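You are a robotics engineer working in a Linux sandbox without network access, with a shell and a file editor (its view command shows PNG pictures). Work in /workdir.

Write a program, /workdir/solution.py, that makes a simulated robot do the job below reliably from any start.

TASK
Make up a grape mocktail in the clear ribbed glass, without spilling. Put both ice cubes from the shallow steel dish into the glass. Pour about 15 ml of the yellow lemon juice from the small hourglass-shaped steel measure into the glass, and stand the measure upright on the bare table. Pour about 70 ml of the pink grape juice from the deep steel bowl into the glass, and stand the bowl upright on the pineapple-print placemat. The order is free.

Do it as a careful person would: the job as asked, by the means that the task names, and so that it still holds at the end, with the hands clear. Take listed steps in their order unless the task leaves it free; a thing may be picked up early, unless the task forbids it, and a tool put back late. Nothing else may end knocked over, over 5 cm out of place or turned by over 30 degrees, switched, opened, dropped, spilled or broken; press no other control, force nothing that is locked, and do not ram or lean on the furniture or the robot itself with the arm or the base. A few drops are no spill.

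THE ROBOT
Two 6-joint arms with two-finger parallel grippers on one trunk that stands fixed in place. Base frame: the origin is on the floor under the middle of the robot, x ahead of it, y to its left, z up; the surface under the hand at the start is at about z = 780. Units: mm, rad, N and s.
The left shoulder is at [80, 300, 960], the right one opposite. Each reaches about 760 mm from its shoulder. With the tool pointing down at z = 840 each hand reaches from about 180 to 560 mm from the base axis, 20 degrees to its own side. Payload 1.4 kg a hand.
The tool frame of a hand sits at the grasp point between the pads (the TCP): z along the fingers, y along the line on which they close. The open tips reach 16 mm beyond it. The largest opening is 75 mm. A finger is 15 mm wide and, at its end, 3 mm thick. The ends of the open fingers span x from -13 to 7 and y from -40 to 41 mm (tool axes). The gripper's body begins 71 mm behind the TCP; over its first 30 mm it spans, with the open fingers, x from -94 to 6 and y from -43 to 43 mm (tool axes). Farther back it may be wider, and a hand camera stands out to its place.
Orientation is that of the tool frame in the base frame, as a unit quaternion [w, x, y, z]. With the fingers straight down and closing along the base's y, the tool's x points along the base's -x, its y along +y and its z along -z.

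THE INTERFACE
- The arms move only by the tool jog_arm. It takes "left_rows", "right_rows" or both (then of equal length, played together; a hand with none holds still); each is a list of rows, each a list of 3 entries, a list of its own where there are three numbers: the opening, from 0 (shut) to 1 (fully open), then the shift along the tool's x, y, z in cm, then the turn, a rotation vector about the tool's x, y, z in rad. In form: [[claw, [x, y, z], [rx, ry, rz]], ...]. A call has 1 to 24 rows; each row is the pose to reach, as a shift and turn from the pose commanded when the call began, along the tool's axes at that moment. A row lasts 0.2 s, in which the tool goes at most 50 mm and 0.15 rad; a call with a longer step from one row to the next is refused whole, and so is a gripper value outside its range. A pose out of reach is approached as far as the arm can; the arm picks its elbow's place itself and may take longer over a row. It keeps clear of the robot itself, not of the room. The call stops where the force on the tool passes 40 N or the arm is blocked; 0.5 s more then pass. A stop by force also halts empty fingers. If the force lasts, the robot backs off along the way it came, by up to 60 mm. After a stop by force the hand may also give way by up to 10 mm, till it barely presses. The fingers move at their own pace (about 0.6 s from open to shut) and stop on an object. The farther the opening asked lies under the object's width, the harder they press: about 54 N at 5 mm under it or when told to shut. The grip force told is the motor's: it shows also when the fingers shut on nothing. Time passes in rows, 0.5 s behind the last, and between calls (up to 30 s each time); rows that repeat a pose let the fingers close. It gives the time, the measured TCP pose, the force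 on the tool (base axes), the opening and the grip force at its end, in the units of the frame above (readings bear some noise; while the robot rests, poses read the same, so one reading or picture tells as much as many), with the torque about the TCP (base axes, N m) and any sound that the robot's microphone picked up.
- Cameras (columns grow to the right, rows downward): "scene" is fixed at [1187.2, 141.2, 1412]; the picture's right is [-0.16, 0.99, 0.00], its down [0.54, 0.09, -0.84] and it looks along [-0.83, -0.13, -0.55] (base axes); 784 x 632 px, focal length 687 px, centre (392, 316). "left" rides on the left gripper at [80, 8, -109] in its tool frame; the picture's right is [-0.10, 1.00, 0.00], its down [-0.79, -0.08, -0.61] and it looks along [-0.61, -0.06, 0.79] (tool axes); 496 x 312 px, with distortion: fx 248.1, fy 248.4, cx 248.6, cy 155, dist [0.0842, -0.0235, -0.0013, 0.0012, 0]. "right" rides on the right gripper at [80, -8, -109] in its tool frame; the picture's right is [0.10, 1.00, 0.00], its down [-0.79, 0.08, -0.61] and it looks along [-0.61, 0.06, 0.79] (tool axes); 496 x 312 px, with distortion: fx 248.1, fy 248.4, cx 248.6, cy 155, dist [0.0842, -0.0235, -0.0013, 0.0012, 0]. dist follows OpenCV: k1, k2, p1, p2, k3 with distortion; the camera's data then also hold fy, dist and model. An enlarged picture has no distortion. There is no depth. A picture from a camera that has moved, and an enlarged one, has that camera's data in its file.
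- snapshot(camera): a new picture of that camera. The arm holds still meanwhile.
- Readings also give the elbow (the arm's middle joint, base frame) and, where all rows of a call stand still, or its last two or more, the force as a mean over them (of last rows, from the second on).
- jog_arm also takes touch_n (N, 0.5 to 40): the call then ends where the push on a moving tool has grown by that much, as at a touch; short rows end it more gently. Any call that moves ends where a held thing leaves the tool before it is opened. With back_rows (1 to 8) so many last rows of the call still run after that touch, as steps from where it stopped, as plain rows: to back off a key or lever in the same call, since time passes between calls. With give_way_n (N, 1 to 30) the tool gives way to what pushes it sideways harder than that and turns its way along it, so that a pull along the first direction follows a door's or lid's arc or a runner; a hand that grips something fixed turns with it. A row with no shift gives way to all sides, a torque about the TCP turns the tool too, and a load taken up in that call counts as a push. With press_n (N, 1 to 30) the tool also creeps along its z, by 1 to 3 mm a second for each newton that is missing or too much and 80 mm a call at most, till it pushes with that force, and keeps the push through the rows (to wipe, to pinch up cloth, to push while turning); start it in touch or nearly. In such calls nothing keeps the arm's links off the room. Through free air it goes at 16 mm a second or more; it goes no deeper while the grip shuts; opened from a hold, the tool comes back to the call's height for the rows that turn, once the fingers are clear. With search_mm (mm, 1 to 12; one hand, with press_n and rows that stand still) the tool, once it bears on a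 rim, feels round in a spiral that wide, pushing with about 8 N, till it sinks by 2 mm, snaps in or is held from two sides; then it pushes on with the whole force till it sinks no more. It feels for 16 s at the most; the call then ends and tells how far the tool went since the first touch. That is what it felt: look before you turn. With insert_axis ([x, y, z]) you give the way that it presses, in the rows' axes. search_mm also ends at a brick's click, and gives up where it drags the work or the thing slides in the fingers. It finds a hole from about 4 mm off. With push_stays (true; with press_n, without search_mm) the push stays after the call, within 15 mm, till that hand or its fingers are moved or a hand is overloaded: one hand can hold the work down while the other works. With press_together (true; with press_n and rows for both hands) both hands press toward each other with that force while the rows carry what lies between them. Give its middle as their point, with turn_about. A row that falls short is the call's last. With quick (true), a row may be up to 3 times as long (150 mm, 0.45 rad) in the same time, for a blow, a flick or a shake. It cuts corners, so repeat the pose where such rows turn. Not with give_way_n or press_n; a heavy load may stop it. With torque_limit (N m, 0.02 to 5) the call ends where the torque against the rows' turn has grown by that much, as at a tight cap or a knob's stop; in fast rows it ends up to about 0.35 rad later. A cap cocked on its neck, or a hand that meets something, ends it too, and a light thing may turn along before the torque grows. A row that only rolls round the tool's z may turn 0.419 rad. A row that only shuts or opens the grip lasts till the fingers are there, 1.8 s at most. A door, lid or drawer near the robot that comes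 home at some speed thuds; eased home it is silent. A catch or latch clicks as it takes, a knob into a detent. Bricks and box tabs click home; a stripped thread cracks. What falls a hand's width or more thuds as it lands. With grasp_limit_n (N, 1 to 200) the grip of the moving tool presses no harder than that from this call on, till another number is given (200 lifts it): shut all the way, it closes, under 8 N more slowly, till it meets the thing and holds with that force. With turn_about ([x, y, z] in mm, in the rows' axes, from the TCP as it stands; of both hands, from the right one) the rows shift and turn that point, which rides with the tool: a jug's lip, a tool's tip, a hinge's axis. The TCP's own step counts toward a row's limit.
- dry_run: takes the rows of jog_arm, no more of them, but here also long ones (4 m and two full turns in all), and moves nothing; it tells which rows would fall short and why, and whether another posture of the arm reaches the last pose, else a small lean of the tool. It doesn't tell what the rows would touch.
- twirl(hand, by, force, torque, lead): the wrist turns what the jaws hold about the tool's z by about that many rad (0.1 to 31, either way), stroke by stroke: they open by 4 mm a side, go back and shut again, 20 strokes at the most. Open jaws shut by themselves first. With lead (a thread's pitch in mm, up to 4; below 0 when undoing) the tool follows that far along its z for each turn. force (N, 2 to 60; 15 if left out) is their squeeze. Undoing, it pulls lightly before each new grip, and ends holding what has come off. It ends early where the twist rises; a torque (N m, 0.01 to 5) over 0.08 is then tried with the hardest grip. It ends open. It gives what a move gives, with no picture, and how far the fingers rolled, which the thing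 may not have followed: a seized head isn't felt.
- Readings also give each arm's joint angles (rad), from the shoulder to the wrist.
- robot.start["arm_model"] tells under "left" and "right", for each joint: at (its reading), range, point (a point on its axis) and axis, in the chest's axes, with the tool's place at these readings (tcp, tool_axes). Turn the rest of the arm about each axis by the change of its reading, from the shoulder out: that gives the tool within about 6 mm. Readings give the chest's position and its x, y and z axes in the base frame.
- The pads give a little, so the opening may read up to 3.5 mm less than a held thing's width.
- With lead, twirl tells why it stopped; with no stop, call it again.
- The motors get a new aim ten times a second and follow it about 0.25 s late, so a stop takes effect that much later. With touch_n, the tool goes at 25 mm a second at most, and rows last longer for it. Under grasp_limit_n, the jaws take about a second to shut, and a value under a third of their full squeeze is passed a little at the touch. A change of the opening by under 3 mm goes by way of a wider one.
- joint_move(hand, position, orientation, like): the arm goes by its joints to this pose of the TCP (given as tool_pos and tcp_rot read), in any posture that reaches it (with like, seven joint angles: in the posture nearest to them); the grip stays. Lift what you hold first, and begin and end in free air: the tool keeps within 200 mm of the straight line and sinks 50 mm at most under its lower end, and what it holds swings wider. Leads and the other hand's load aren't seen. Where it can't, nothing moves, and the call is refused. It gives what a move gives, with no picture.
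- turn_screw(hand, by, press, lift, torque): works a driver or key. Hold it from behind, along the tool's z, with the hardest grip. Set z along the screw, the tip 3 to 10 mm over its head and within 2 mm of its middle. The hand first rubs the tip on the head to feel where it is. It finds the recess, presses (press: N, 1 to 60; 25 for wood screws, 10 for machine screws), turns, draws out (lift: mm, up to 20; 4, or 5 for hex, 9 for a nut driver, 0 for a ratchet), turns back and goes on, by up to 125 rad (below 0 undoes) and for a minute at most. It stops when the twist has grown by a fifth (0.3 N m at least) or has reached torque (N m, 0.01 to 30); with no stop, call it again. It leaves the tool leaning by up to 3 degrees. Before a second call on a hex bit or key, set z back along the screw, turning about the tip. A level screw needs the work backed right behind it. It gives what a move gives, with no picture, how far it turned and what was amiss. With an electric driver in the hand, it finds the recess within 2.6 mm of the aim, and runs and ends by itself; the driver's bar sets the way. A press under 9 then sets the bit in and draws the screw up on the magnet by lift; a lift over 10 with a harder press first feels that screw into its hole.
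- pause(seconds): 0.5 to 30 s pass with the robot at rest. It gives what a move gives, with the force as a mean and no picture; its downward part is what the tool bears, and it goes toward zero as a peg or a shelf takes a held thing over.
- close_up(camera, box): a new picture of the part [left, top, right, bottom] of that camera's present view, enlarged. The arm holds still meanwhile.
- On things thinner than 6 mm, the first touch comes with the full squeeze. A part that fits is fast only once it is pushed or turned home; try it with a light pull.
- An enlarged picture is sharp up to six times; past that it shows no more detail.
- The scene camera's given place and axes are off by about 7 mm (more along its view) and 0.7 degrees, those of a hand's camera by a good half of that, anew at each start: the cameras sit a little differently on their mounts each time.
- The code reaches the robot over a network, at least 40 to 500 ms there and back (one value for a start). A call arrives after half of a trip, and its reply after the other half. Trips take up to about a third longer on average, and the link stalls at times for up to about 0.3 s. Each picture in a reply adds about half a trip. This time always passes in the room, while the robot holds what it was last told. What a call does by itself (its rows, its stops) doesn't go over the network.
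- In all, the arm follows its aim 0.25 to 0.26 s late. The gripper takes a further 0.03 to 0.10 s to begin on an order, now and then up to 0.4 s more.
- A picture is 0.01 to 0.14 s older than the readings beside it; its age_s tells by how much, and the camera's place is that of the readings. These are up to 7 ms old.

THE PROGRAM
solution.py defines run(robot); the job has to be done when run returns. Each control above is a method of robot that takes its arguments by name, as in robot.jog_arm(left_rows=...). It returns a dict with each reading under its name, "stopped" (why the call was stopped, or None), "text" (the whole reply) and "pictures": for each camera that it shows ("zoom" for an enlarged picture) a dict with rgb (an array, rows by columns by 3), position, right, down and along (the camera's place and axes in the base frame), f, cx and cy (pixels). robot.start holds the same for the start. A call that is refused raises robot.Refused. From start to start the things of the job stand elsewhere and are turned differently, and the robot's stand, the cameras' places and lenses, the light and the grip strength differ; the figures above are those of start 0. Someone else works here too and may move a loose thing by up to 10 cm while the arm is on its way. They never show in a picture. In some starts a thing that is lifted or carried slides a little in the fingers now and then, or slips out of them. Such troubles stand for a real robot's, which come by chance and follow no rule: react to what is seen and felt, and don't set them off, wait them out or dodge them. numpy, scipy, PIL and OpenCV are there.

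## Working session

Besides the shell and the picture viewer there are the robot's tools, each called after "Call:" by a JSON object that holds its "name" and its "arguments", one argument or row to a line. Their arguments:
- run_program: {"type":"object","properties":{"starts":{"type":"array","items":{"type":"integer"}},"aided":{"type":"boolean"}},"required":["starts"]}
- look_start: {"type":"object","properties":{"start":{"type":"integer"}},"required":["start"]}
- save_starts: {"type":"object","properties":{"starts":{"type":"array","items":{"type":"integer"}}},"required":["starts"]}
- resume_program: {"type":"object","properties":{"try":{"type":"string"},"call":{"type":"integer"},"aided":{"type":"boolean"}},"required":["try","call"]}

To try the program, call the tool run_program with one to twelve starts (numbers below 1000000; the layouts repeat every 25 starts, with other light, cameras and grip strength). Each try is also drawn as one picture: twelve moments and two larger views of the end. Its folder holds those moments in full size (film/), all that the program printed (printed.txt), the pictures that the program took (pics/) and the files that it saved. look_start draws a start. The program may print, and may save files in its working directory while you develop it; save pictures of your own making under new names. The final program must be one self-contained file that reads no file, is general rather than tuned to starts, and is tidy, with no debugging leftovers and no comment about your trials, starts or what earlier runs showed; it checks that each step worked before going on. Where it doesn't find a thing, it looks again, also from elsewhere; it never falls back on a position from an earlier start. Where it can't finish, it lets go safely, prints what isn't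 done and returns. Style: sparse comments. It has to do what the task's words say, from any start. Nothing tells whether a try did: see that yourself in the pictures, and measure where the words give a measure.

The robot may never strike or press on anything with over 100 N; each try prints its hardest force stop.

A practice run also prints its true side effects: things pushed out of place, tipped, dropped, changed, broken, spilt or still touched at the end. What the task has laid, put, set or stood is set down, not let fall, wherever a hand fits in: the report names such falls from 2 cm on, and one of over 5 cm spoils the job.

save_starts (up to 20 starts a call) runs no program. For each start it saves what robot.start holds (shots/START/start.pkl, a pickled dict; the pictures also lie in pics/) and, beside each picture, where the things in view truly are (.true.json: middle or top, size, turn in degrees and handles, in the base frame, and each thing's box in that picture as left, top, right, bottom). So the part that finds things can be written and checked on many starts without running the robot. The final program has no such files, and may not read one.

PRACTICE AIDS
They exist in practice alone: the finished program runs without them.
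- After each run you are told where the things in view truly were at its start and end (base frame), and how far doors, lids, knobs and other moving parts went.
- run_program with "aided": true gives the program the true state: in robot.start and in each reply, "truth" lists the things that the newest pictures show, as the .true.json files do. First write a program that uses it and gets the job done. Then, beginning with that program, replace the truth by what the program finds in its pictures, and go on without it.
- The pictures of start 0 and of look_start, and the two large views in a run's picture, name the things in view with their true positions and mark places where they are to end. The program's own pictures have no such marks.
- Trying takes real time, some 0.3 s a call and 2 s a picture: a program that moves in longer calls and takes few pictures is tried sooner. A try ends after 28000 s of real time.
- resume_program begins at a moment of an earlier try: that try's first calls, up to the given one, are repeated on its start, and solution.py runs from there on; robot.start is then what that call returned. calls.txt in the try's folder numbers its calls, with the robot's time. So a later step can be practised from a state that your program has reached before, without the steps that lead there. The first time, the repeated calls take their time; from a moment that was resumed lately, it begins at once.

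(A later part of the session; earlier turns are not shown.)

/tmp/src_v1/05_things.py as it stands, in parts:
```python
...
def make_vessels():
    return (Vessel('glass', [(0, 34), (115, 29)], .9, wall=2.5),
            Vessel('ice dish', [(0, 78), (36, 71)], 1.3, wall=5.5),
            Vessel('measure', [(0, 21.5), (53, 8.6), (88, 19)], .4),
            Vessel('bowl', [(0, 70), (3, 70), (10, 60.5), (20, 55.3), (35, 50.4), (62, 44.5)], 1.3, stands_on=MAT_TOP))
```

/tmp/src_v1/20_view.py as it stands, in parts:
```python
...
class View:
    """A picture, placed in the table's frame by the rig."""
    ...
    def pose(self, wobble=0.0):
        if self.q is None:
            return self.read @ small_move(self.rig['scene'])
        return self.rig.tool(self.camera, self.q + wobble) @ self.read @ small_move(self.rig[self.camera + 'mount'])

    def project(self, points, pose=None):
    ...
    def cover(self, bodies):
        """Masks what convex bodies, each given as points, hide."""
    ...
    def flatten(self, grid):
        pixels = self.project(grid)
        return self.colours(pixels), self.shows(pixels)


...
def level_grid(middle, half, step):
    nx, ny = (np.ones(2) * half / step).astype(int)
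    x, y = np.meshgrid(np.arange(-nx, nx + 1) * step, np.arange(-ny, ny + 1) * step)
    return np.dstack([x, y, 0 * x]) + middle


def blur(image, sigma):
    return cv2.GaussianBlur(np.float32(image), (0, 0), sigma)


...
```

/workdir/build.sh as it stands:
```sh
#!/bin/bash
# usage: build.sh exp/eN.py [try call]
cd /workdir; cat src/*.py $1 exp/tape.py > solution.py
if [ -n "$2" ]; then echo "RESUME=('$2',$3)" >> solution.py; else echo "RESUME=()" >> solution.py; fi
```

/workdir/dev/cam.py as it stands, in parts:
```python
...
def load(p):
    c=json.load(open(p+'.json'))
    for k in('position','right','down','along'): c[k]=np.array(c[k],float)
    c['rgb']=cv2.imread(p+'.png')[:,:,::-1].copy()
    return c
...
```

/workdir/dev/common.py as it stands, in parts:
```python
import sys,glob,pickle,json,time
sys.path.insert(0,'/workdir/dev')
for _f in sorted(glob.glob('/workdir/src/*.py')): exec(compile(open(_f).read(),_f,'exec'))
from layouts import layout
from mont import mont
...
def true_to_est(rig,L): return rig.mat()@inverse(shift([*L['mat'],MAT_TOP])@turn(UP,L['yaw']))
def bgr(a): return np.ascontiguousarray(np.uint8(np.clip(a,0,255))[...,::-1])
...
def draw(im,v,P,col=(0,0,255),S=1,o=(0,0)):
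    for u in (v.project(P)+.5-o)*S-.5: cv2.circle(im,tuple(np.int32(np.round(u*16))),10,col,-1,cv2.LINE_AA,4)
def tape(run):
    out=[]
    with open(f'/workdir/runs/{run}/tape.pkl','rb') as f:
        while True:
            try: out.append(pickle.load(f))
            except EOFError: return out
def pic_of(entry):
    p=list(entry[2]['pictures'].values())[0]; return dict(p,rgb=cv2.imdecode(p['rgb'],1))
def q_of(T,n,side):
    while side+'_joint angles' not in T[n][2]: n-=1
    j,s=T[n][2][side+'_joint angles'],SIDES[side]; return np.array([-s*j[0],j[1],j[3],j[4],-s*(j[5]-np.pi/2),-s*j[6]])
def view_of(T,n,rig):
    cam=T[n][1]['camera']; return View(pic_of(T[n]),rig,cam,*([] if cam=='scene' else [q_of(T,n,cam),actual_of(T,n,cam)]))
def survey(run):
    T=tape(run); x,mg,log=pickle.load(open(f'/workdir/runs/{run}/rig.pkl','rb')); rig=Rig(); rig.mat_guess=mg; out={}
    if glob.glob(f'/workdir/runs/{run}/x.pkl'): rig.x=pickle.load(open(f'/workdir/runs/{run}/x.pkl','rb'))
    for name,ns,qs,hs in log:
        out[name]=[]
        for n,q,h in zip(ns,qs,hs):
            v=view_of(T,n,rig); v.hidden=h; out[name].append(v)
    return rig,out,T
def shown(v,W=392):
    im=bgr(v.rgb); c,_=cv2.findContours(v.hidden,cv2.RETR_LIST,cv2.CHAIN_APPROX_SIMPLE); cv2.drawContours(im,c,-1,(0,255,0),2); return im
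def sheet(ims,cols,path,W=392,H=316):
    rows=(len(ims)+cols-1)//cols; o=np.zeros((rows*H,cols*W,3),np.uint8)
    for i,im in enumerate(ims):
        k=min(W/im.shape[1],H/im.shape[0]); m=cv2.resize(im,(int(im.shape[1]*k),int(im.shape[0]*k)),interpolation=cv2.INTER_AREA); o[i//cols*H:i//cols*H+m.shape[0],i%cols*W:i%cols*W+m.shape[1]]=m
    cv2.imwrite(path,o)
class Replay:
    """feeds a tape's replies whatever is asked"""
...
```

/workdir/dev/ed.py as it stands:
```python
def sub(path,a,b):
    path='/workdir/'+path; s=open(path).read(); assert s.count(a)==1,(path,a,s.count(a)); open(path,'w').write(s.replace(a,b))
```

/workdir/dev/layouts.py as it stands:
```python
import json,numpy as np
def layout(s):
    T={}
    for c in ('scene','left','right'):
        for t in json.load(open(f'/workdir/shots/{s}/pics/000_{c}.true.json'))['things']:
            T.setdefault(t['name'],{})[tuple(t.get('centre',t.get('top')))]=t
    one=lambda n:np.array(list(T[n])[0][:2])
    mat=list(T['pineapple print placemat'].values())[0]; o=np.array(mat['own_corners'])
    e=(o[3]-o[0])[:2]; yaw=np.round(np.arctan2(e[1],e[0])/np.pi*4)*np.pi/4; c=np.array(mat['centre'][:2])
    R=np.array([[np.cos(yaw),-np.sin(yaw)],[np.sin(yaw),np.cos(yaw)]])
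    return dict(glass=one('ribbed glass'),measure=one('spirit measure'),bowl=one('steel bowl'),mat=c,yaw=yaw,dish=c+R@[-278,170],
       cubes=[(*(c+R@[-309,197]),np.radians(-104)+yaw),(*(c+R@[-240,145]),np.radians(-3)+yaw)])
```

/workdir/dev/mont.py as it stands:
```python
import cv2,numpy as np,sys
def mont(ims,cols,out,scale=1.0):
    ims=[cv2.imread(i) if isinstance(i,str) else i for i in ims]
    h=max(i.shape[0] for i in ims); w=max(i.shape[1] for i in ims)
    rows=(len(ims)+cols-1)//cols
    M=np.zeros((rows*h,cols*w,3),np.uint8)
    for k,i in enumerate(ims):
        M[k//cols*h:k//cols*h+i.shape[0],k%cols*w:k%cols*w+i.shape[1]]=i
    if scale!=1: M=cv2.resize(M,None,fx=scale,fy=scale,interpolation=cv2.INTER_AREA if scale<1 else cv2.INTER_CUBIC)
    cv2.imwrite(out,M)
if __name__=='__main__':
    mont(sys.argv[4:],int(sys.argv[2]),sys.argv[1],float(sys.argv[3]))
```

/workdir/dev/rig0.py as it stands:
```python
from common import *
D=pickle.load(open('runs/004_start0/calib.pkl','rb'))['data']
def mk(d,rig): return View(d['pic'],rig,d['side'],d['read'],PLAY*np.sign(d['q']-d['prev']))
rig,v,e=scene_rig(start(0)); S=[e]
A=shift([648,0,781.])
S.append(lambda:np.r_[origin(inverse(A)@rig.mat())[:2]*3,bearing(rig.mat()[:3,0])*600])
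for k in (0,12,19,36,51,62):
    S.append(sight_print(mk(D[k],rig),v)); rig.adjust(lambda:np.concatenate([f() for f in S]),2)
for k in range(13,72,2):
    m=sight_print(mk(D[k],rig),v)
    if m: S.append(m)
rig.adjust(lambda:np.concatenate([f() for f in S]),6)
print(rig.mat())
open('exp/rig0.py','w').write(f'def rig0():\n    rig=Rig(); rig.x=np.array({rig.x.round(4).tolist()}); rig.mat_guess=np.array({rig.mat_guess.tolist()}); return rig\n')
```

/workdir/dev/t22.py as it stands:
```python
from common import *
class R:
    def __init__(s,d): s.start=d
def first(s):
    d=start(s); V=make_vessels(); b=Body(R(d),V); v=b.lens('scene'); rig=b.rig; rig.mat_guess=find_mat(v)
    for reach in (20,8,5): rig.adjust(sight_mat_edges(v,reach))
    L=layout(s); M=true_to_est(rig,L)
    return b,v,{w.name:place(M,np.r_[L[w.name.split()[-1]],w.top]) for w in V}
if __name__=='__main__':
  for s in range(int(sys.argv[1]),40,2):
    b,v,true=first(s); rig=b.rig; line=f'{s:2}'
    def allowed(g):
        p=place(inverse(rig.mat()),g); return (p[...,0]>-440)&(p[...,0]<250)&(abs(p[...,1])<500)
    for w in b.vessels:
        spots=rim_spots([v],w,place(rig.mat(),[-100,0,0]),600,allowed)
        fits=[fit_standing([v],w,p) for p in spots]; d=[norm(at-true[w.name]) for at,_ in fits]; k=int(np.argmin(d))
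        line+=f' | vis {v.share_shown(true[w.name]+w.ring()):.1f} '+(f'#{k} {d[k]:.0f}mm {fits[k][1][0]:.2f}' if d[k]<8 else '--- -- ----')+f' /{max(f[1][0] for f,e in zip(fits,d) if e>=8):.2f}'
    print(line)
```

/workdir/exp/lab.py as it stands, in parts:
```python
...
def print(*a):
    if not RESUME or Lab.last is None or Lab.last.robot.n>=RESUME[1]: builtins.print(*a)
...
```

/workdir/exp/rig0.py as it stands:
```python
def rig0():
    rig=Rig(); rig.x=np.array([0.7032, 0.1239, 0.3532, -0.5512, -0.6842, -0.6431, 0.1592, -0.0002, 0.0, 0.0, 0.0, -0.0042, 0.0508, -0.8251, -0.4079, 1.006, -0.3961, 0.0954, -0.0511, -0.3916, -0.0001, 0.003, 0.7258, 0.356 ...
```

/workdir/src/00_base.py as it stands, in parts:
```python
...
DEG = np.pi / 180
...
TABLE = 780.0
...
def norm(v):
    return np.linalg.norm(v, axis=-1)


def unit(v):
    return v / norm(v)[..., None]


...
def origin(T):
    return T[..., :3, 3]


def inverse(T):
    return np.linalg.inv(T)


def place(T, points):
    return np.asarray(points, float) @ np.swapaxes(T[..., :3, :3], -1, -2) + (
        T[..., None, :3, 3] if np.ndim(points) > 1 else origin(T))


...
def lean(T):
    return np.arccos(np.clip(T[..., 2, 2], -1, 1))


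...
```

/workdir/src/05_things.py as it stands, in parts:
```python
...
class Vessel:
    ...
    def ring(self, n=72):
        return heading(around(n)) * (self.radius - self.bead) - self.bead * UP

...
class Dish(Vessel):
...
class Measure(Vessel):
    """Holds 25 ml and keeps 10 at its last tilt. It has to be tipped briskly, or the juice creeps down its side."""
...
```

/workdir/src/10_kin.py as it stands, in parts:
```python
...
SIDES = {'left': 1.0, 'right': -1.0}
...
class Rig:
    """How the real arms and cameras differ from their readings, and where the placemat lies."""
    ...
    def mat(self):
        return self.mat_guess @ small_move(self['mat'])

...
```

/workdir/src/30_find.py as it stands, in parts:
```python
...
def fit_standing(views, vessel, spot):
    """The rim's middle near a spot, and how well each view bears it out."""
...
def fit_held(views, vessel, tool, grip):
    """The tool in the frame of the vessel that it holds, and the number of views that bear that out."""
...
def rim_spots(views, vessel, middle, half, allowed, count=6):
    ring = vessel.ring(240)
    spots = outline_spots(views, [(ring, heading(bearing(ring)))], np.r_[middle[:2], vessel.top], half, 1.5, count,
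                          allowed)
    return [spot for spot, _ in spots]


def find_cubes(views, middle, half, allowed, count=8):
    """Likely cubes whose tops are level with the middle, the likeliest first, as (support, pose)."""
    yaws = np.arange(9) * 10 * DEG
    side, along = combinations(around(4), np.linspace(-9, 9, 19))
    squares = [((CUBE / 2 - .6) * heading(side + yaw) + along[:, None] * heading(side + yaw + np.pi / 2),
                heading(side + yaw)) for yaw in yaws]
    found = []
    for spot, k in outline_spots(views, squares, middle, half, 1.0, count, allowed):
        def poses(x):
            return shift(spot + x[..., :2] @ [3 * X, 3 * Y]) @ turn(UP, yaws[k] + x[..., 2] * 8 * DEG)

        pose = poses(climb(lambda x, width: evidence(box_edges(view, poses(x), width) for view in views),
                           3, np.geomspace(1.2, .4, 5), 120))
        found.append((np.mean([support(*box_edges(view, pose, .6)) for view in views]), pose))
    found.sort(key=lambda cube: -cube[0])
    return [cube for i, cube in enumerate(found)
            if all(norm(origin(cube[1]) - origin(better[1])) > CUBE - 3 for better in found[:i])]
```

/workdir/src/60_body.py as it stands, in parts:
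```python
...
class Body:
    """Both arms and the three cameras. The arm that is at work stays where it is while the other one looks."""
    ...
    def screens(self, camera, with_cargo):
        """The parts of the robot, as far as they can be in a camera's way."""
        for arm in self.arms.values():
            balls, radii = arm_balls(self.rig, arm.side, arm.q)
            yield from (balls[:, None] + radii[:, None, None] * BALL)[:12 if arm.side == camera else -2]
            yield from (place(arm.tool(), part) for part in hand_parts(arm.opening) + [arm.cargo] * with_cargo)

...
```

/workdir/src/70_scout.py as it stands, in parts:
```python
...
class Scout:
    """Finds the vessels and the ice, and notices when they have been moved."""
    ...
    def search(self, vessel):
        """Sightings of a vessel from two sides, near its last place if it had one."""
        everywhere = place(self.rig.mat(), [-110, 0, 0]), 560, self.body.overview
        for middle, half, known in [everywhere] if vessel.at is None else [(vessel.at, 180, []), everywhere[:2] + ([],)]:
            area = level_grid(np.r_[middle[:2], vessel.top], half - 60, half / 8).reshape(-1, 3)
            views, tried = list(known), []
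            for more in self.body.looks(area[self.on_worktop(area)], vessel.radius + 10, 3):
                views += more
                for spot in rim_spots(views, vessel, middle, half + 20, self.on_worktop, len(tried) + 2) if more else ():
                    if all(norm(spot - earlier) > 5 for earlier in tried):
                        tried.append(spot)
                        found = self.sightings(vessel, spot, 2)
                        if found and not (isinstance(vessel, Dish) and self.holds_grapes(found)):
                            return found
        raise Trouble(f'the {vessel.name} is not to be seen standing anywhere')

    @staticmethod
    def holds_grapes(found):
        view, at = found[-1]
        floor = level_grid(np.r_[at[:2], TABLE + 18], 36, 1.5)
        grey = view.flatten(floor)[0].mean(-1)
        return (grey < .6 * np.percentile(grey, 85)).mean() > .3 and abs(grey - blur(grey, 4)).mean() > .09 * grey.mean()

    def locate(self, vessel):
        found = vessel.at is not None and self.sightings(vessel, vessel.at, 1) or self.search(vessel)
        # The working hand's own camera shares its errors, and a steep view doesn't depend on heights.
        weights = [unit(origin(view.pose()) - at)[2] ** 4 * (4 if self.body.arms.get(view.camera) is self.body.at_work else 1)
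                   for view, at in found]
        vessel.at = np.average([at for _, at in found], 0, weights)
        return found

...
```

```bash
cd /workdir && sed -i 's/^from layouts import layout/from layouts import layout\ndef make_vessels(): return Glass(),Dish(),Measure(),Bowl()/' dev/common.py && cat > dev/t25.py <<'E'
from t22 import *
def stats(view,at):
    floor = level_grid(np.r_[at[:2], TABLE + 18], 39, 1.5); im,seen=view.flatten(floor); grey=im.mean(-1)
    if seen.mean()<.9: return None
    t=np.log(blur(grey,1)+10); d=abs(t-blur(t,5))
    return [np.median(d),np.percentile(grey,20),np.median(im[...,1]/(im[...,0]+im[...,2]+1)*2)],im
A={'ice':[],'grape':[]}; ims={'ice':[],'grape':[]}
def add(v,rig):
    for k,p in (('ice',[-278,170,35]),('grape',[-88,375,35])):
        at,s=fit_standing([v],Dish(),place(rig.mat(),p)); r=stats(v,at)
        if r and s[0]>.47: A[k].append(r[0]); ims[k].append(bgr(r[1]))
for s in range(40):
    b,v,true=first(s); add(v,b.rig)
for run in ('015_start3','015_start6','015_start8','015_start15','015_start22','015_start41'):
    rig,out,T=survey(run); b=Body(Replay(run),make_vessels()); b.rig.x=rig.x; b.rig.mat_guess=rig.mat_guess; views=[]
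    for n in [n for n in range(1,len(T)) if T[n][0]=='snapshot']:
        v=view_of(T,n,rig)
        for s in SIDES: b.arms[s].q=b.arms[s].aim=q_of(T,n,s)
        views.append(v.cover(b.screens(v.camera,True))); add(v,rig)
    L=layout(int(run.split('start')[1])%25); M=true_to_est(rig,L); line=run
    for w in b.vessels:
        t=time.time(); spots=rim_spots(views[:11],w,place(rig.mat(),[-110,0,0]),580,Scout(b).on_worktop,3)
        line+=f' {w.name} {[round(norm(p-place(M,np.r_[L[w.name.split()[-1]],w.top]))) for p in spots]} {time.time()-t:.0f}s'
    print(line)
np.set_printoptions(precision=3)
for k in A: print(k,len(A[k]),np.percentile(A[k],[0,5,50,95,100],axis=0).T)
E
time python3 dev/t25.py
```

```text
015_start3 glass [5, 388, 445] 2s ice dish [3, 276, 461] 1s measure [2, 367, 409] 1s bowl [12, 470, 431] 1s
015_start6 glass [3, 599, 636] 1s ice dish [1, 283, 403] 1s measure [2, 435, 809] 1s bowl [3, 325, 352] 1s
015_start8 glass [1, 496, 381] 1s ice dish [3, 280, 329] 1s measure [1, 428, 512] 1s bowl [1, 240, 236] 1s
015_start15 glass [1, 407, 128] 1s ice dish [2, 276, 356] 1s measure [2, 775, 565] 1s bowl [3, 477, 348] 2s
015_start22 glass [1, 419, 287] 1s ice dish [2, 419, 277] 1s measure [1, 362, 785] 1s bowl [3, 299, 366] 1s
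015_start41 glass [2, 428, 341] 1s ice dish [4, 283, 394] 1s measure [5, 554, 518] 1s bowl [6, 355, 231] 1s
ice 114 [[  0.01    0.013   0.022   0.066   0.085]
 [ 59.592  88.475 114.408 156.063 169.41 ]
 [  0.971   0.979   1.001   1.017   1.04 ]]
grape 91 [[ 0.082  0.088  0.127  0.203  0.289]
 [20.947 24.492 34.643 43.792 47.38 ]
 [ 0.868  0.878  0.919  0.96   0.968]]
real	1m30.919s
user	1m23.924s
sys	0m4.747s
```

```bash
cd /workdir && python3 - <<'E'
import sys; sys.path.insert(0,'/workdir/dev')
from ed import sub
s=open('src/70_scout.py').read()
a,b=s.index('    @staticmethod\n    def holds_grapes'),s.index('    def locate')
s=s[:a]+s[b:]
s=s.replace("self.holds_grapes(found)","holds_grapes(*found[-1])")
open('src/70_scout.py','w').write(s)
sub('src/30_find.py',"def find_cubes(",'''def holds_grapes(view, at):
    """Whether the inside of a dish is speckled and purple rather than smooth and grey."""
    image, seen = view.flatten(level_grid(np.r_[at[:2], TABLE + 18], 39, 1.5))
    tone = np.log(blur(image.mean(-1), 1) + 10)
    green = 2 * image[..., 1] / (image[..., 0] + image[..., 2] + 1)
    return seen.any() and np.median(abs(tone - blur(tone, 5))[seen]) - .08 > np.median(green[seen]) - .97


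def find_cubes(''')
E
./build.sh exp/log.py
```

```text
(no output)
```

Call:
{"name": "run_program", "arguments": {
  "starts": [0,5,13],
  "aided": true
}}

```text
start 0: the program ran to its end; ended at 433 s after 278 calls; force stops 0; side effects: jigger tipped; spilled 7 ml or g; jigger is still touched; something was spilt; picture: runs/017_start0/film.png
truly, at the start (base frame, mm): ice cube middle [339.0, 197.0, 792.0], turned -104.0 degrees; ribbed glass middle [426.0, -60.0, 838.0], turned -100.0 degrees; ice cube middle [408.0, 145.0, 792.0], turned -3.0 degrees; spirit measure middle [368.0, -212.0, 824.0], turned -96.0 degrees; dark wooden table top [670.0, 0.0, 780.0], turned -90.0 degrees; steel bowl middle [728.0, -50.0, 812.0], turned 82.0 degrees; pineapple print placemat middle [648.0, 0.0, 781.0], its own corners [[468.0, 260.0, 781.0], [468.0, -260.0, 781.0], [828.0, -260.0, 781.0], [828.0, 260.0, 781.0]], 100% lying open; ice dish middle [370.0, 170.0, 798.0], turned -90.0 degrees; black grape middle [524.0, 340.0, 791.0], turned -83.0 degrees; black grape middle [515.0, 364.0, 790.0], turned -174.0 degrees; black grape middle [510.0, 391.0, 791.0], turned 67.0 degrees; black grape middle [556.0, 336.0, 791.0], turned 39.0 degrees; black grape middle [557.0, 369.0, 791.0], turned 119.0 degrees; grape dish middle [560.0, 375.0, 798.0], turned -90.0 degrees; black grape middle [586.0, 353.0, 790.0], turned -62.0 degrees; black grape middle [594.0, 331.0, 791.0], turned -145.0 degrees
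truly, at the end (base frame, mm): ribbed glass middle [426.0, -60.0, 838.0], turned -100.0 degrees; spirit measure middle [332.0, -487.0, 1017.0], turned -41.0 degrees; dark wooden table top [670.0, 0.0, 780.0], turned -90.0 degrees; steel bowl middle [728.0, -50.0, 812.0], turned 82.0 degrees; pineapple print placemat middle [648.0, 0.0, 781.0], its own corners [[468.0, 260.0, 781.0], [468.0, -260.0, 781.0], [828.0, -260.0, 781.0], [828.0, 260.0, 781.0]], 100% lying open; lemon half middle [525.0, -545.0, 813.0], turned -90.0 degrees; black grape middle [510.0, 391.0, 791.0], turned 67.0 degrees; black grape middle [515.0, 364.0, 790.0], turned -174.0 degrees; black grape middle [524.0, 340.0, 791.0], turned -83.0 degrees; grape dish middle [560.0, 375.0, 798.0], turned -90.0 degrees; black grape middle [557.0, 369.0, 791.0], turned 119.0 degrees; black grape middle [556.0, 336.0, 791.0], turned 39.0 degrees; lemon half middle [615.0, -550.0, 814.0], turned -40.0 degrees; mint sprig middle [514.0, -706.0, 799.0], turned -105.0 degrees; black grape middle [586.0, 353.0, 790.0], turned -62.0 degrees; wooden board middle [580.0, -630.0, 788.0], turned -90.0 degrees
185 !! regard the measure is not to be seen in the hand
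194 !! regard the measure is not to be seen in the hand
203 !! regard the measure is not to be seen in the hand
212 !! regard the measure is not to be seen in the hand
Not done: pouring the lemon juice and standing the measure on the table (the measure is not to be seen in the hand).
221 !! regard the measure is not to be seen in the hand
230 !! regard the measure is not to be seen in the hand
239 !! regard the measure is not to be seen in the hand
248 !! regard the measure is not to be seen in the hand

start 5: the program ran to its end; ended at 441 s after 249 calls; force stops 0; side effects: none; picture: runs/017_start5/film.png
truly, at the start (base frame, mm): ice cube middle [389.0, 347.0, 792.0], turned -104.0 degrees; ribbed glass middle [358.0, 170.0, 838.0], turned -152.0 degrees; ice cube middle [458.0, 295.0, 792.0], turned -3.0 degrees; spirit measure middle [308.0, -100.0, 824.0], turned 17.0 degrees; dark wooden table top [720.0, 150.0, 780.0], turned -90.0 degrees; steel bowl middle [736.0, 15.0, 812.0], turned -77.0 degrees; pineapple print placemat middle [698.0, 150.0, 781.0], its own corners [[518.0, 410.0, 781.0], [518.0, -110.0, 781.0], [878.0, -110.0, 781.0], [878.0, 410.0, 781.0]], 100% lying open; ice dish middle [420.0, 320.0, 798.0], turned -90.0 degrees; lemon half middle [575.0, -395.0, 813.0], turned -90.0 degrees; black grape middle [574.0, 490.0, 791.0], turned -83.0 degrees; lemon half middle [610.0, -465.0, 811.0], turned 10.0 degrees; black grape middle [565.0, 514.0, 790.0], turned -174.0 degrees; lemon half middle [665.0, -400.0, 814.0], turned -40.0 degrees; black grape middle [606.0, 486.0, 791.0], turned 39.0 degrees; black grape middle [560.0, 541.0, 791.0], turned 67.0 degrees; wooden board middle [630.0, -480.0, 788.0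], turned -90.0 degrees
truly, at the end (base frame, mm): ice cube middle [351.0, 169.0, 812.0], turned 13.0 degrees; ribbed glass middle [358.0, 170.0, 838.0], turned -152.0 degrees; ice cube middle [365.0, 172.0, 831.0], turned 133.0 degrees; spirit measure middle [368.0, -27.0, 824.0], turned 27.0 degrees; dark wooden table top [720.0, 150.0, 780.0], turned -90.0 degrees; steel bowl middle [708.0, 32.0, 812.0], turned -70.0 degrees; pineapple print placemat middle [698.0, 150.0, 781.0], its own corners [[518.0, 410.0, 781.0], [518.0, -110.0, 781.0], [878.0, -110.0, 781.0], [878.0, 410.0, 781.0]], 100% lying open; ice dish middle [420.0, 320.0, 798.0], turned -90.0 degrees; mint sprig middle [564.0, -556.0, 799.0], turned -105.0 degrees; black grape middle [560.0, 541.0, 791.0], turned 67.0 degrees; lemon half middle [575.0, -395.0, 813.0], turned -90.0 degrees; black grape middle [565.0, 514.0, 790.0], turned -174.0 degrees; black grape middle [574.0, 490.0, 791.0], turned -83.0 degrees; black grape middle [578.0, 557.0, 790.0], turned 144.0 degrees; lemon half middle [610.0, -465.0, 811.0], turned 10.0 degrees; black grape middle [606.0, 486.0, 791.0], turned 39.0 degrees
140 !! regard the measure is not to be seen in the hand
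150 !! regard the measure is not to be seen in the hand
160 !! regard the measure is not to be seen in the hand
169 !! regard the measure is not to be seen in the hand
Not done: pouring the lemon juice and standing the measure on the table (the measure is not to be seen in the hand).

start 13: the program ran to its end; ended at 402 s after 275 calls; force stops 0; side effects: none; picture: runs/017_start13/film.png
truly, at the start (base frame, mm): ice cube middle [661.0, 253.0, 792.0], turned -149.0 degrees; ribbed glass middle [514.0, 117.0, 838.0], turned 79.0 degrees; ice cube middle [674.0, 168.0, 792.0], turned -48.0 degrees; spirit measure middle [443.0, -35.0, 824.0], turned 109.0 degrees; dark wooden table top [757.0, -120.0, 780.0], turned -135.0 degrees; steel bowl middle [631.0, -123.0, 812.0], turned 56.0 degrees; pineapple print placemat middle [741.0, -105.0, 781.0], its own corners [[798.0, 206.0, 781.0], [430.0, -161.0, 781.0], [684.0, -416.0, 781.0], [1052.0, -48.0, 781.0]], 100% lying open; lemon half middle [329.0, -470.0, 814.0], turned -85.0 degrees; lemon half middle [244.0, -477.0, 811.0], turned -35.0 degrees; right table drawer middle [351.0, -153.0, 679.0], slid to 0.0 (shut 0.0, open 320.0); wooden board middle [247.0, -502.0, 788.0], turned -135.0 degrees; wooden muddler middle [583.0, -481.0, 796.0], turned -131.0 degrees; ice dish middle [665.0, 212.0, 798.0], turned -135.0 degrees; bar spoon middle [781.0, -371.0, 784.0], turned -135.0 degrees; left table drawer middle [790.0, 285.0, 679.0], slid to 0.0 (shut 0.0, open 320.0)
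truly, at the end (base frame, mm): ribbed glass middle [514.0, 117.0, 838.0], turned 79.0 degrees; spirit measure middle [444.0, -34.0, 824.0], turned 106.0 degrees; dark wooden table top [757.0, -120.0, 780.0], turned -135.0 degrees; steel bowl middle [634.0, -122.0, 812.0], turned 57.0 degrees; pineapple print placemat middle [741.0, -105.0, 781.0], its own corners [[798.0, 206.0, 781.0], [430.0, -161.0, 781.0], [684.0, -416.0, 781.0], [1052.0, -48.0, 781.0]], 100% lying open; lemon half middle [329.0, -470.0, 814.0], turned -85.0 degrees; lid middle [311.0, -693.0, 990.0], turned -135.0 degrees; lemon half middle [244.0, -477.0, 811.0], turned -35.0 degrees; lemon half middle [269.0, -403.0, 813.0], turned -135.0 degrees; wooden board middle [247.0, -502.0, 788.0], turned -135.0 degrees; soda water bottle middle [311.0, -693.0, 886.0], turned -135.0 degrees; lemon reamer middle [435.0, -605.0, 817.0], turned -135.0 degrees; mint sprig middle [147.0, -510.0, 799.0], turned -150.0 degrees; lid middle [403.0, -799.0, 1008.0], turned -135.0 degrees; wooden muddler middle [583.0, -481.0, 796.0], turned -131.0 degrees; lemonade bottle middle [403.0, -799.0, 896.0], turned -135.0 degrees
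truly, parts that move: right table drawer slides from 0 (shut) to 320 (open) mm: 0 at the start, 0 to 0 on the way, 0 at the end; left table drawer slides from 0 (shut) to 320 (open) mm: 0 at the start, 0 to 0 on the way, 0 at the end
75 !! take_cube an ice cube has been moved
```

```bash
cd /workdir; grep -v "  fit [gimb]" runs/017_start13/log.txt | grep -v "locate" | cut -c1-210 | head -120; echo; grep -n "fit_held\|HELD" runs/017_start0/log.txt | head -8 | cut -c1-200
```

```text
  47    99 calibrated chi 27 17
  47    99 == survey 
  47    99 search glass
  50   104   elsewhere left True
  51   104 search ice dish
  54   104 search measure
  58   113   elsewhere right True
  59   113 search bowl
  62   113 == recover 
  62   113 == add_ice 
  65   124   elsewhere left True
  66   124   cubes left 66 [('0.91', [665.0, 167.0]), ('0.90', [653.0, 252.0]), ('0.34', [640.0, 272.0])] [([661.0, 253.0, 792.0], 0), ([674.0, 168.0, 792.0], 0)]
  66   124 == take_cube 
  69   129 above 0 16 left [-0.2  1.   0.6  0.9 -0.4 -0.6]
  72   132   cubes scene 71 [('0.33', [644.0, 242.0]), ('0.31', [660.0, 258.0])] [([667.0, 223.0, 792.0], 0), ([674.0, 168.0, 792.0], 0)]
  72   132   cubes left 72 [('0.43', [655.0, 249.0])] [([667.0, 223.0, 792.0], 0), ([674.0, 168.0, 792.0], 0)]
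  74   139   elsewhere right True
  75   139   cubes right 75 [('0.34', [655.0, 244.0])] [([667.0, 223.0, 792.0], 0), ([674.0, 168.0, 792.0], 0)]
  75   139 !! take_cube Moved an ice cube has been moved ['take_cube']
  75   139 == recover 
  76   141 == add_ice 
  80   152   elsewhere left True
  81   152   cubes left 81 [('0.79', [663.0, 170.0]), ('0.61', [656.0, 226.0]), ('0.36', [682.0, 184.0])] [([667.0, 223.0, 792.0], 0), ([674.0, 168.0, 792.0], 0)]
  81   152 == take_cube 
  85   160 above 0 16 left [-0.   0.9  0.7  0.8  0.6  0.8]
  88   162   cubes scene 87 [('0.98', [657.0, 224.0])] [([667.0, 223.0, 792.0], 0), ([674.0, 168.0, 792.0], 0)]
  88   162   cubes left 88 [('0.72', [657.0, 223.0])] [([667.0, 223.0, 792.0], 0), ([674.0, 168.0, 792.0], 0)]
  92   169 grip 0 -> 23.5 miss [-0.4 -0.7 -1.6]
  93   171 == drop_cube 
 103   176 above 0 1 left [-0.4  0.6  1.1  1.   0.1  0.3]
 109   183 grip 0 -> 23.5 miss [-0.5  0.   0.6]
 110   184 grip 32 -> 32.4 miss [ 0.1 -0.2  0.2]
 113   190   elsewhere left True
 114   190   cubes left 114 [('0.91', [664.0, 166.0]), ('0.35', [643.0, 148.0]), ('0.28', [692.0, 177.0])] [([506.0, 116.0, 804.0], 90), ([674.0, 168.0, 792.0], 0)]
 114   190 == take_cube 
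 118   194 above 0 16 left [-0.   1.   0.7  0.7  0.8  0.6]
 120   197   cubes scene 120 [('0.96', [664.0, 169.0])] [([506.0, 116.0, 804.0], 90), ([674.0, 168.0, 792.0], 0)]
 127   206 grip 0 -> 23.5 miss [-0.2 -1.6 -2.4]
 128   208 == drop_cube 
 138   214 above 0 1 left [-0.4  0.7  1.1  1.   0.2  0.5]
 146   223 grip 0 -> 23.5 miss [ 0.9  0.9 -0.2]
 147   224 grip 32 -> 32.6 miss [1.5 1.1 0.3]
 150   230   elsewhere left True
 151   230   cubes left 151 [('0.30', [621.0, 251.0]), ('0.27', [620.0, 172.0]), ('0.17', [684.0, 271.0])] [([506.0, 116.0, 804.0], 90), ([508.0, 120.0, 828.0], 90)]
 151   230 == recover 
 151   230 == add_juice measure
 152   230 == take measure
 153   235 plan left grip [  1.2   0.  -49.1] axis [-6.4  0.  -7.7]
 159   243 above 0 16 left [-1.   0.8  1.   1.1 -0.7  1.6]
 167   251 grip 0 -> 23.5 miss [ 0.1 -0.2 -0.5]
 168   253 == pour measure
 174   257 above 0 16 left [-0.8  0.8  1.1  1.2 -0.7  1.5]
 176   262   elsewhere right True
 177   262   fit_held [('left', 175), ('right', 177)] 2
 177   262 HELD [468.2  65.5 964. ] tilt 2.7 true [([480.0, 63.0, 962.0], 1)] change [ 0.9 -0.6  1.4] [-1.9  0.6  0. ] opening 23.5
 182   271   fit_held [('scene', 181), ('left', 182)] 2
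 182   271 HELD [477.4  72.  905.1] tilt 22.4 true [([490.0, 71.0, 904.0], 19)] change [-1.2 -0.   0.1] [ 2.3 -4.   0. ] opening 23.3
 189   278   fit_held [('scene', 188), ('left', 189)] 2
 189   278 HELD [478.6  76.6 908. ] tilt 53.1 true [([490.0, 74.0, 908.0], 54)] change [ 0.9 -0.1 -0.2] [-1.4  3.7  0. ] opening 23.3
 191   283 == stand measure
 197   288 above 0 16 left [-1.   0.8  1.   1.2 -0.7  1.6]
 200   295   elsewhere right True
 201   295   fit_held [('left', 199), ('right', 201)] 2
 201   295 HELD [431.7 -33.2 846.4] tilt 3.4 true [([442.0, -34.0, 845.0], 3)] change [-2.3  0.2 -1.7] [ 1.3 -3.1 -0. ] opening 22.8
 206   304 grip 64 -> 63.8 miss [ 1.  -0.7  1. ]
 209   308 == recover 
 209   308 == add_juice bowl
 210   308 == take bowl
 212   316 plan right grip [ 55.8   0.  -20.3] axis [-4.6 -4.2 -7.8]
 217   324   elsewhere left True
 221   328 above 0 16 right [ 0.6  0.7  1.   0.7  0.3 -0.6]
 232   338 grip 0 -> 6.2 miss [ 0.5 -0.8  0.2]
 233   340 == pour bowl
 238   346 above 0 16 right [ 1.   0.8  0.8  0.8 -0.  -1. ]
 240   346   fit_held [('scene', 239), ('right', 240)] 2
 240   346 HELD [453.1 206.9 953.9] tilt 0.2 true [([464.0, 206.0, 954.0], 1)] change [-0.5 -3.3 -0.3] [ 0.6  0.1 -0. ] opening 5.5
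 244   353   fit_held [('scene', 243), ('right', 244)] 2
 244   353 HELD [458.  196.  923.2] tilt 30.0 true [([468.0, 194.0, 924.0], 30)] change [ 0.2 -2.4 -0.8] [-0.2  0.5 -0. ] opening 5.5
 251   364   fit_held [('scene', 250), ('right', 251)] 2
 251   364 HELD [465.7 186.3 954. ] tilt 56.7 true [([475.0, 184.0, 955.0], 57)] change [-0.3 -0.1 -2.1] [-0.4 -0.4  0. ] opening 5.5
 253   370 == stand bowl
 260   380   elsewhere left True
 262   383 above 0 16 right [ 0.5  0.8  0.9  0.8  0.3 -0.6]
 265   386   fit_held [('scene', 264), ('right', 265)] 2
 265   386 HELD [ 619.1 -122.5  844.9] tilt 0.6 true [([630.0, -123.0, 844.0], 1)] change [0.8 2.5 2.6] [0.3 0.1 0. ] opening 5.5
 271   393 grip 30 -> 30.5 miss [3.2 0.6 3.3]
 274   397 == recover 
 274   397 == clear_hands 
 275   402 end 775

123: 164   242   fit_held [('scene', 163), ('right', 164)] 2
124: 164   242 HELD [ 453.2 -115.7  963.3] tilt 1.3 true [([456.0, -115.0, 962.0], 0)] change [-1.   0.9  0. ] [-0.8 -1.4  0. ] opening 23.0
125: 168   248   fit_held [('scene', 167), ('right', 168)] 2
126: 168   248 HELD [ 448.6 -102.1  902.2] tilt 17.5 true [([451.0, -102.0, 902.0], 17)] change [ 0.5 -0.4 -1.3] [ 0.2  0.6 -0. ] opening 23.0
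130: 176   256   fit_held [('scene', 175), ('right', 176)] 2
131: 176   256 HELD [ 448.5 -102.2  907. ] tilt 56.1 true [([451.0, -102.0, 907.0], 56)] change [ 0.8 -0.5 -0.8] [0.5 0.8 0. ] opening 22.8
218: 259   402   fit_held [('scene', 258), ('right', 259)] 2
219: 259   402 HELD [ 489.5 -126.9  966.5] tilt 2.0 true [([492.0, -126.0, 966.0], 1)] change [-1.4  0.8  1.9] [-0.2 -2.2 -0. ] opening 22.6
```

```bash
cd /workdir && awk '$1>=176 && $1<=195' runs/017_start0/log.txt | cut -c1-150; awk '$1>=130 && $1<=141' runs/017_start5/log.txt | cut -c1-150; cat runs/017_start*/log.txt | awk '$3=="fit"' | sed 's/ice dish/dish/' | awk '{k=$4" "($5=="scene"?"scene":"hand"); a[k]=a[k]" "$(NF-2)} END{for(k in a) print k, a[k]}' | sed 's/ 0\./ /g'
```

```text
 176   256   fit_held [('scene', 175), ('right', 176)] 2
 176   256 HELD [ 448.5 -102.2  907. ] tilt 56.1 true [([451.0, -102.0, 907.0], 56)] change [ 0.8 -0.5 -0.8] [0.5 0.8 0. ] opening 22.8
 178   261 == stand measure
 181   267   fit glass scene 181 [-0.8 -1.2  0. ] 0.74 shown 1.0
 181   267 locate glass [422.9 -61.  895. ] [([426.0, -60.0, 838.0], 0)]
 181   267 above 0 16 right [-0.2  0.1  2.   1.  -0.7  1.5]
 184   273   elsewhere left True
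 185   274   elsewhere left True
 185   274 !! regard Trouble the measure is not to be seen in the hand ['regard', 'grip_on']
 185   274 == recover 
 186   275 grip 0 -> 22.8 miss [-0.5 -0.6 -1. ]
 187   278 == add_juice measure
 187   278 == stand measure
 189   280   fit glass scene 189 [ 0. -0.  0.] 0.74 shown 1.0
 189   280 locate glass [422.9 -61.  895. ] [([426.0, -60.0, 838.0], 0)]
 190   284 above 0 16 right [-0.2  0.1  2.   1.  -0.7  1.5]
 193   290   elsewhere left True
 194   291   elsewhere left True
 194   291 !! regard Trouble the measure is not to be seen in the hand ['regard', 'grip_on']
 194   291 == recover 
 195   292 grip 0 -> 22.8 miss [-1.5 -1.4 -1.2]
 130   230 grip 0 -> 23.4 miss [-1. -2. -1.]
 131   232 == pour measure
 135   241   fit glass scene 134 [ 0.1 -0.   0. ] 0.78 shown 1.0
 135   241   fit glass left 135 [1.9 0.6 0. ] 0.89 shown 0.6
 135   241 locate glass [349.9 174.4 895. ] [([358.0, 170.0, 838.0], 0)]
 137   241   fit ice dish scene 136 [ 0. -0.  0.] 0.78 shown 1.0
 137   241   fit ice dish left 137 [ 1.4 -0.8  0. ] 0.49 shown 0.4
 137   241 locate ice dish [411.3 323.4 816. ] [([420.0, 320.0, 798.0], 0)]
 137   241 above 2 16 left [ 0.2  0.2  1.9  1.2  0.7 -1.2]
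 139   247   elsewhere right True
 140   248   elsewhere right True
 140   248 !! regard Trouble the measure is not to be seen in the hand ['regard', 'grip_on']
 140   248 == recover 
 141   250 grip 0 -> 23.2 miss [-3.8 -0.5 -0.7]
 141   250 == add_juice measure
 141   250 == pour measure
bowl hand  86 83 83 97 93 82 93 71 91 88 78 63
glass hand  80 63 89 78 88 79 59 76 66 69 85 1.02 93 95 96 67 87 85 92 64 95 92 95 96 89 75 75 76
glass scene  74 74 76 74 76 75 75 76 74 74 75 74 74 74 74 74 74 73 74 72 71 76 82 70 74 81 77 72 74 72 71 70 71 80 75 75 75 76 76 78 75 78 78 78 78 76 75 78
dish scene  44 83 82 82 82 82 82 82 82 82 82 81 81 81 81 81 80 80 81 80 79 80 81 81 80 81 79 80 79 80 80 79 79 79 78 78 78 78 79
dish hand  74 85 80 82 84 68 76 71 84 83 87 49 53 56
measure hand  98 88 86 95 89 90 76 93 1.01 92 92 89 92 94 82 92 89 1.02 1.00
bowl scene  1.05 1.04 1.06 1.04 1.03 1.05 94 95 94 95 92 94 89 95 91 90 85 88 94 94 95 94 96 94
measure scene  79 79 78 80 75 73 84 85 85 86 83 85 99 77 83 66 65 73 77 88
```

```bash
cd /workdir && cat >> dev/common.py <<'E'
def shots(run):
    T=tape(run); x,mg,S=pickle.load(open(f'/workdir/runs/{run}/shots.pkl','rb')); rig=Rig(); rig.x=x; rig.mat_guess=mg; info={s[1]:s for s in S if s[0]=='view'}
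    def view(n):
        cam=T[n][1]['camera']; v=View(pic_of(T[n]),rig,cam,*([] if cam=='scene' else [q_of(T,n,cam),info[n][2]]))
        v.hidden=np.unpackbits(info[n][3])[:v.hidden.size].reshape(v.hidden.shape); v.n=n; return v
    return rig,T,view,[s[1:] for s in S if s[0]=='held']
def true_of(T,ns,name):
    return next((t for n in ns for t in T[n][2].get('truth') or [] if name in t['name']),None)
def crop(im,u,size=300,grow=.7):
    c=(u.min(0)+u.max(0))/2; h=np.ptp(u,axis=0).max()*grow; return cv2.resize(cv2.getRectSubPix(im,(int(2*h),)*2,tuple(c)),(size,size),interpolation=cv2.INTER_CUBIC)
E
cat > dev/t26.py <<'E'
from common import *
ims=[]
for run in sys.argv[1:]:
    rig,T,view,H=shots(run)
    for ns,name,tool,grip in H:
        if name!='measure': continue
        v=Measure(); views=[view(n) for n in ns]; t=true_of(T,ns,name); line=f"{run} {ns} true {t['tilt']} prior {lean(tool@inverse(grip))/DEG:.1f}"
        for vs in [views]+[[w] for w in views]:
            g,c=fit_held(vs,v,tool,grip); P=tool@inverse(g); line+=f' | {lean(P)/DEG:.1f} {P[:2,2]/DEG}'
            if len(vs)==1:
                w=vs[0]; im=shown(w); draw(im,w,place(P,v.ring(24))); ims.append(crop(im,w.project(place(P,v.ring())))); line+=f' view {np.arccos(unit(origin(w.pose())-origin(P))@P[:3,2])/DEG:.0f}'
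        print(line)
sheet(ims,6,'view/a.png',250,250)
E
python3 dev/t26.py 017_start13 017_start0
```

```text
017_start13 [175, 177] true 1 prior 0.7 | 2.8 [ 1.11 -2.52] | 4.4 [3.69 2.41] view 15 | 2.8 [ 1.94 -2.06] view 28
017_start13 [181, 182] true 19 prior 17.9 | 22.4 [10.03 19.39] | 25.9 [ 5.69 24.38] view 44 | 23.3 [11.74 19.38] view 15
017_start13 [188, 189] true 54 prior 57.1 | 53.1 [23.05 39.62] | 53.6 [22.29 40.37] view 56 | 56.3 [22.73 41.91] view 14
017_start13 [199, 201] true 3 prior 0.2 | 3.4 [2.19 2.59] | 1.0 [0.93 0.39] view 11 | 4.1 [2.87 2.92] view 57
017_start0 [163, 164] true 0 prior 0.6 | 1.3 [0.73 1.11] | 1.3 [0.74 1.1 ] view 61 | 4.6 [-1.1   4.42] view 13
017_start0 [167, 168] true 17 prior 18.0 | 17.5 [-8.66 14.87] | 17.2 [-8.49 14.66] view 64 | 24.9 [-3.08 23.9 ] view 21
017_start0 [175, 176] true 56 prior 56.7 | 56.1 [-24.7   40.66] | 56.1 [-24.72  40.66] view 84 | 58.5 [-24.66  42.19] view 11
017_start0 [258, 259] true 1 prior 0.4 | 1.5 [1.17 0.89] | 2.0 [0.94 1.72] view 60 | 1.6 [ 0.82 -1.39] view 8
017_start0 [262, 263] true 29 prior 29.4 | 27.7 [-19.16  18.47] | 27.8 [-19.22  18.53] view 74 | 28.8 [-20.05  18.94] view 10
017_start0 [271, 272] true 57 prior 56.0 | 55.7 [-32.24  34.64] | 56.0 [-33.5   33.64] view 92 | 59.5 [-33.63  36.11] view 13
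```

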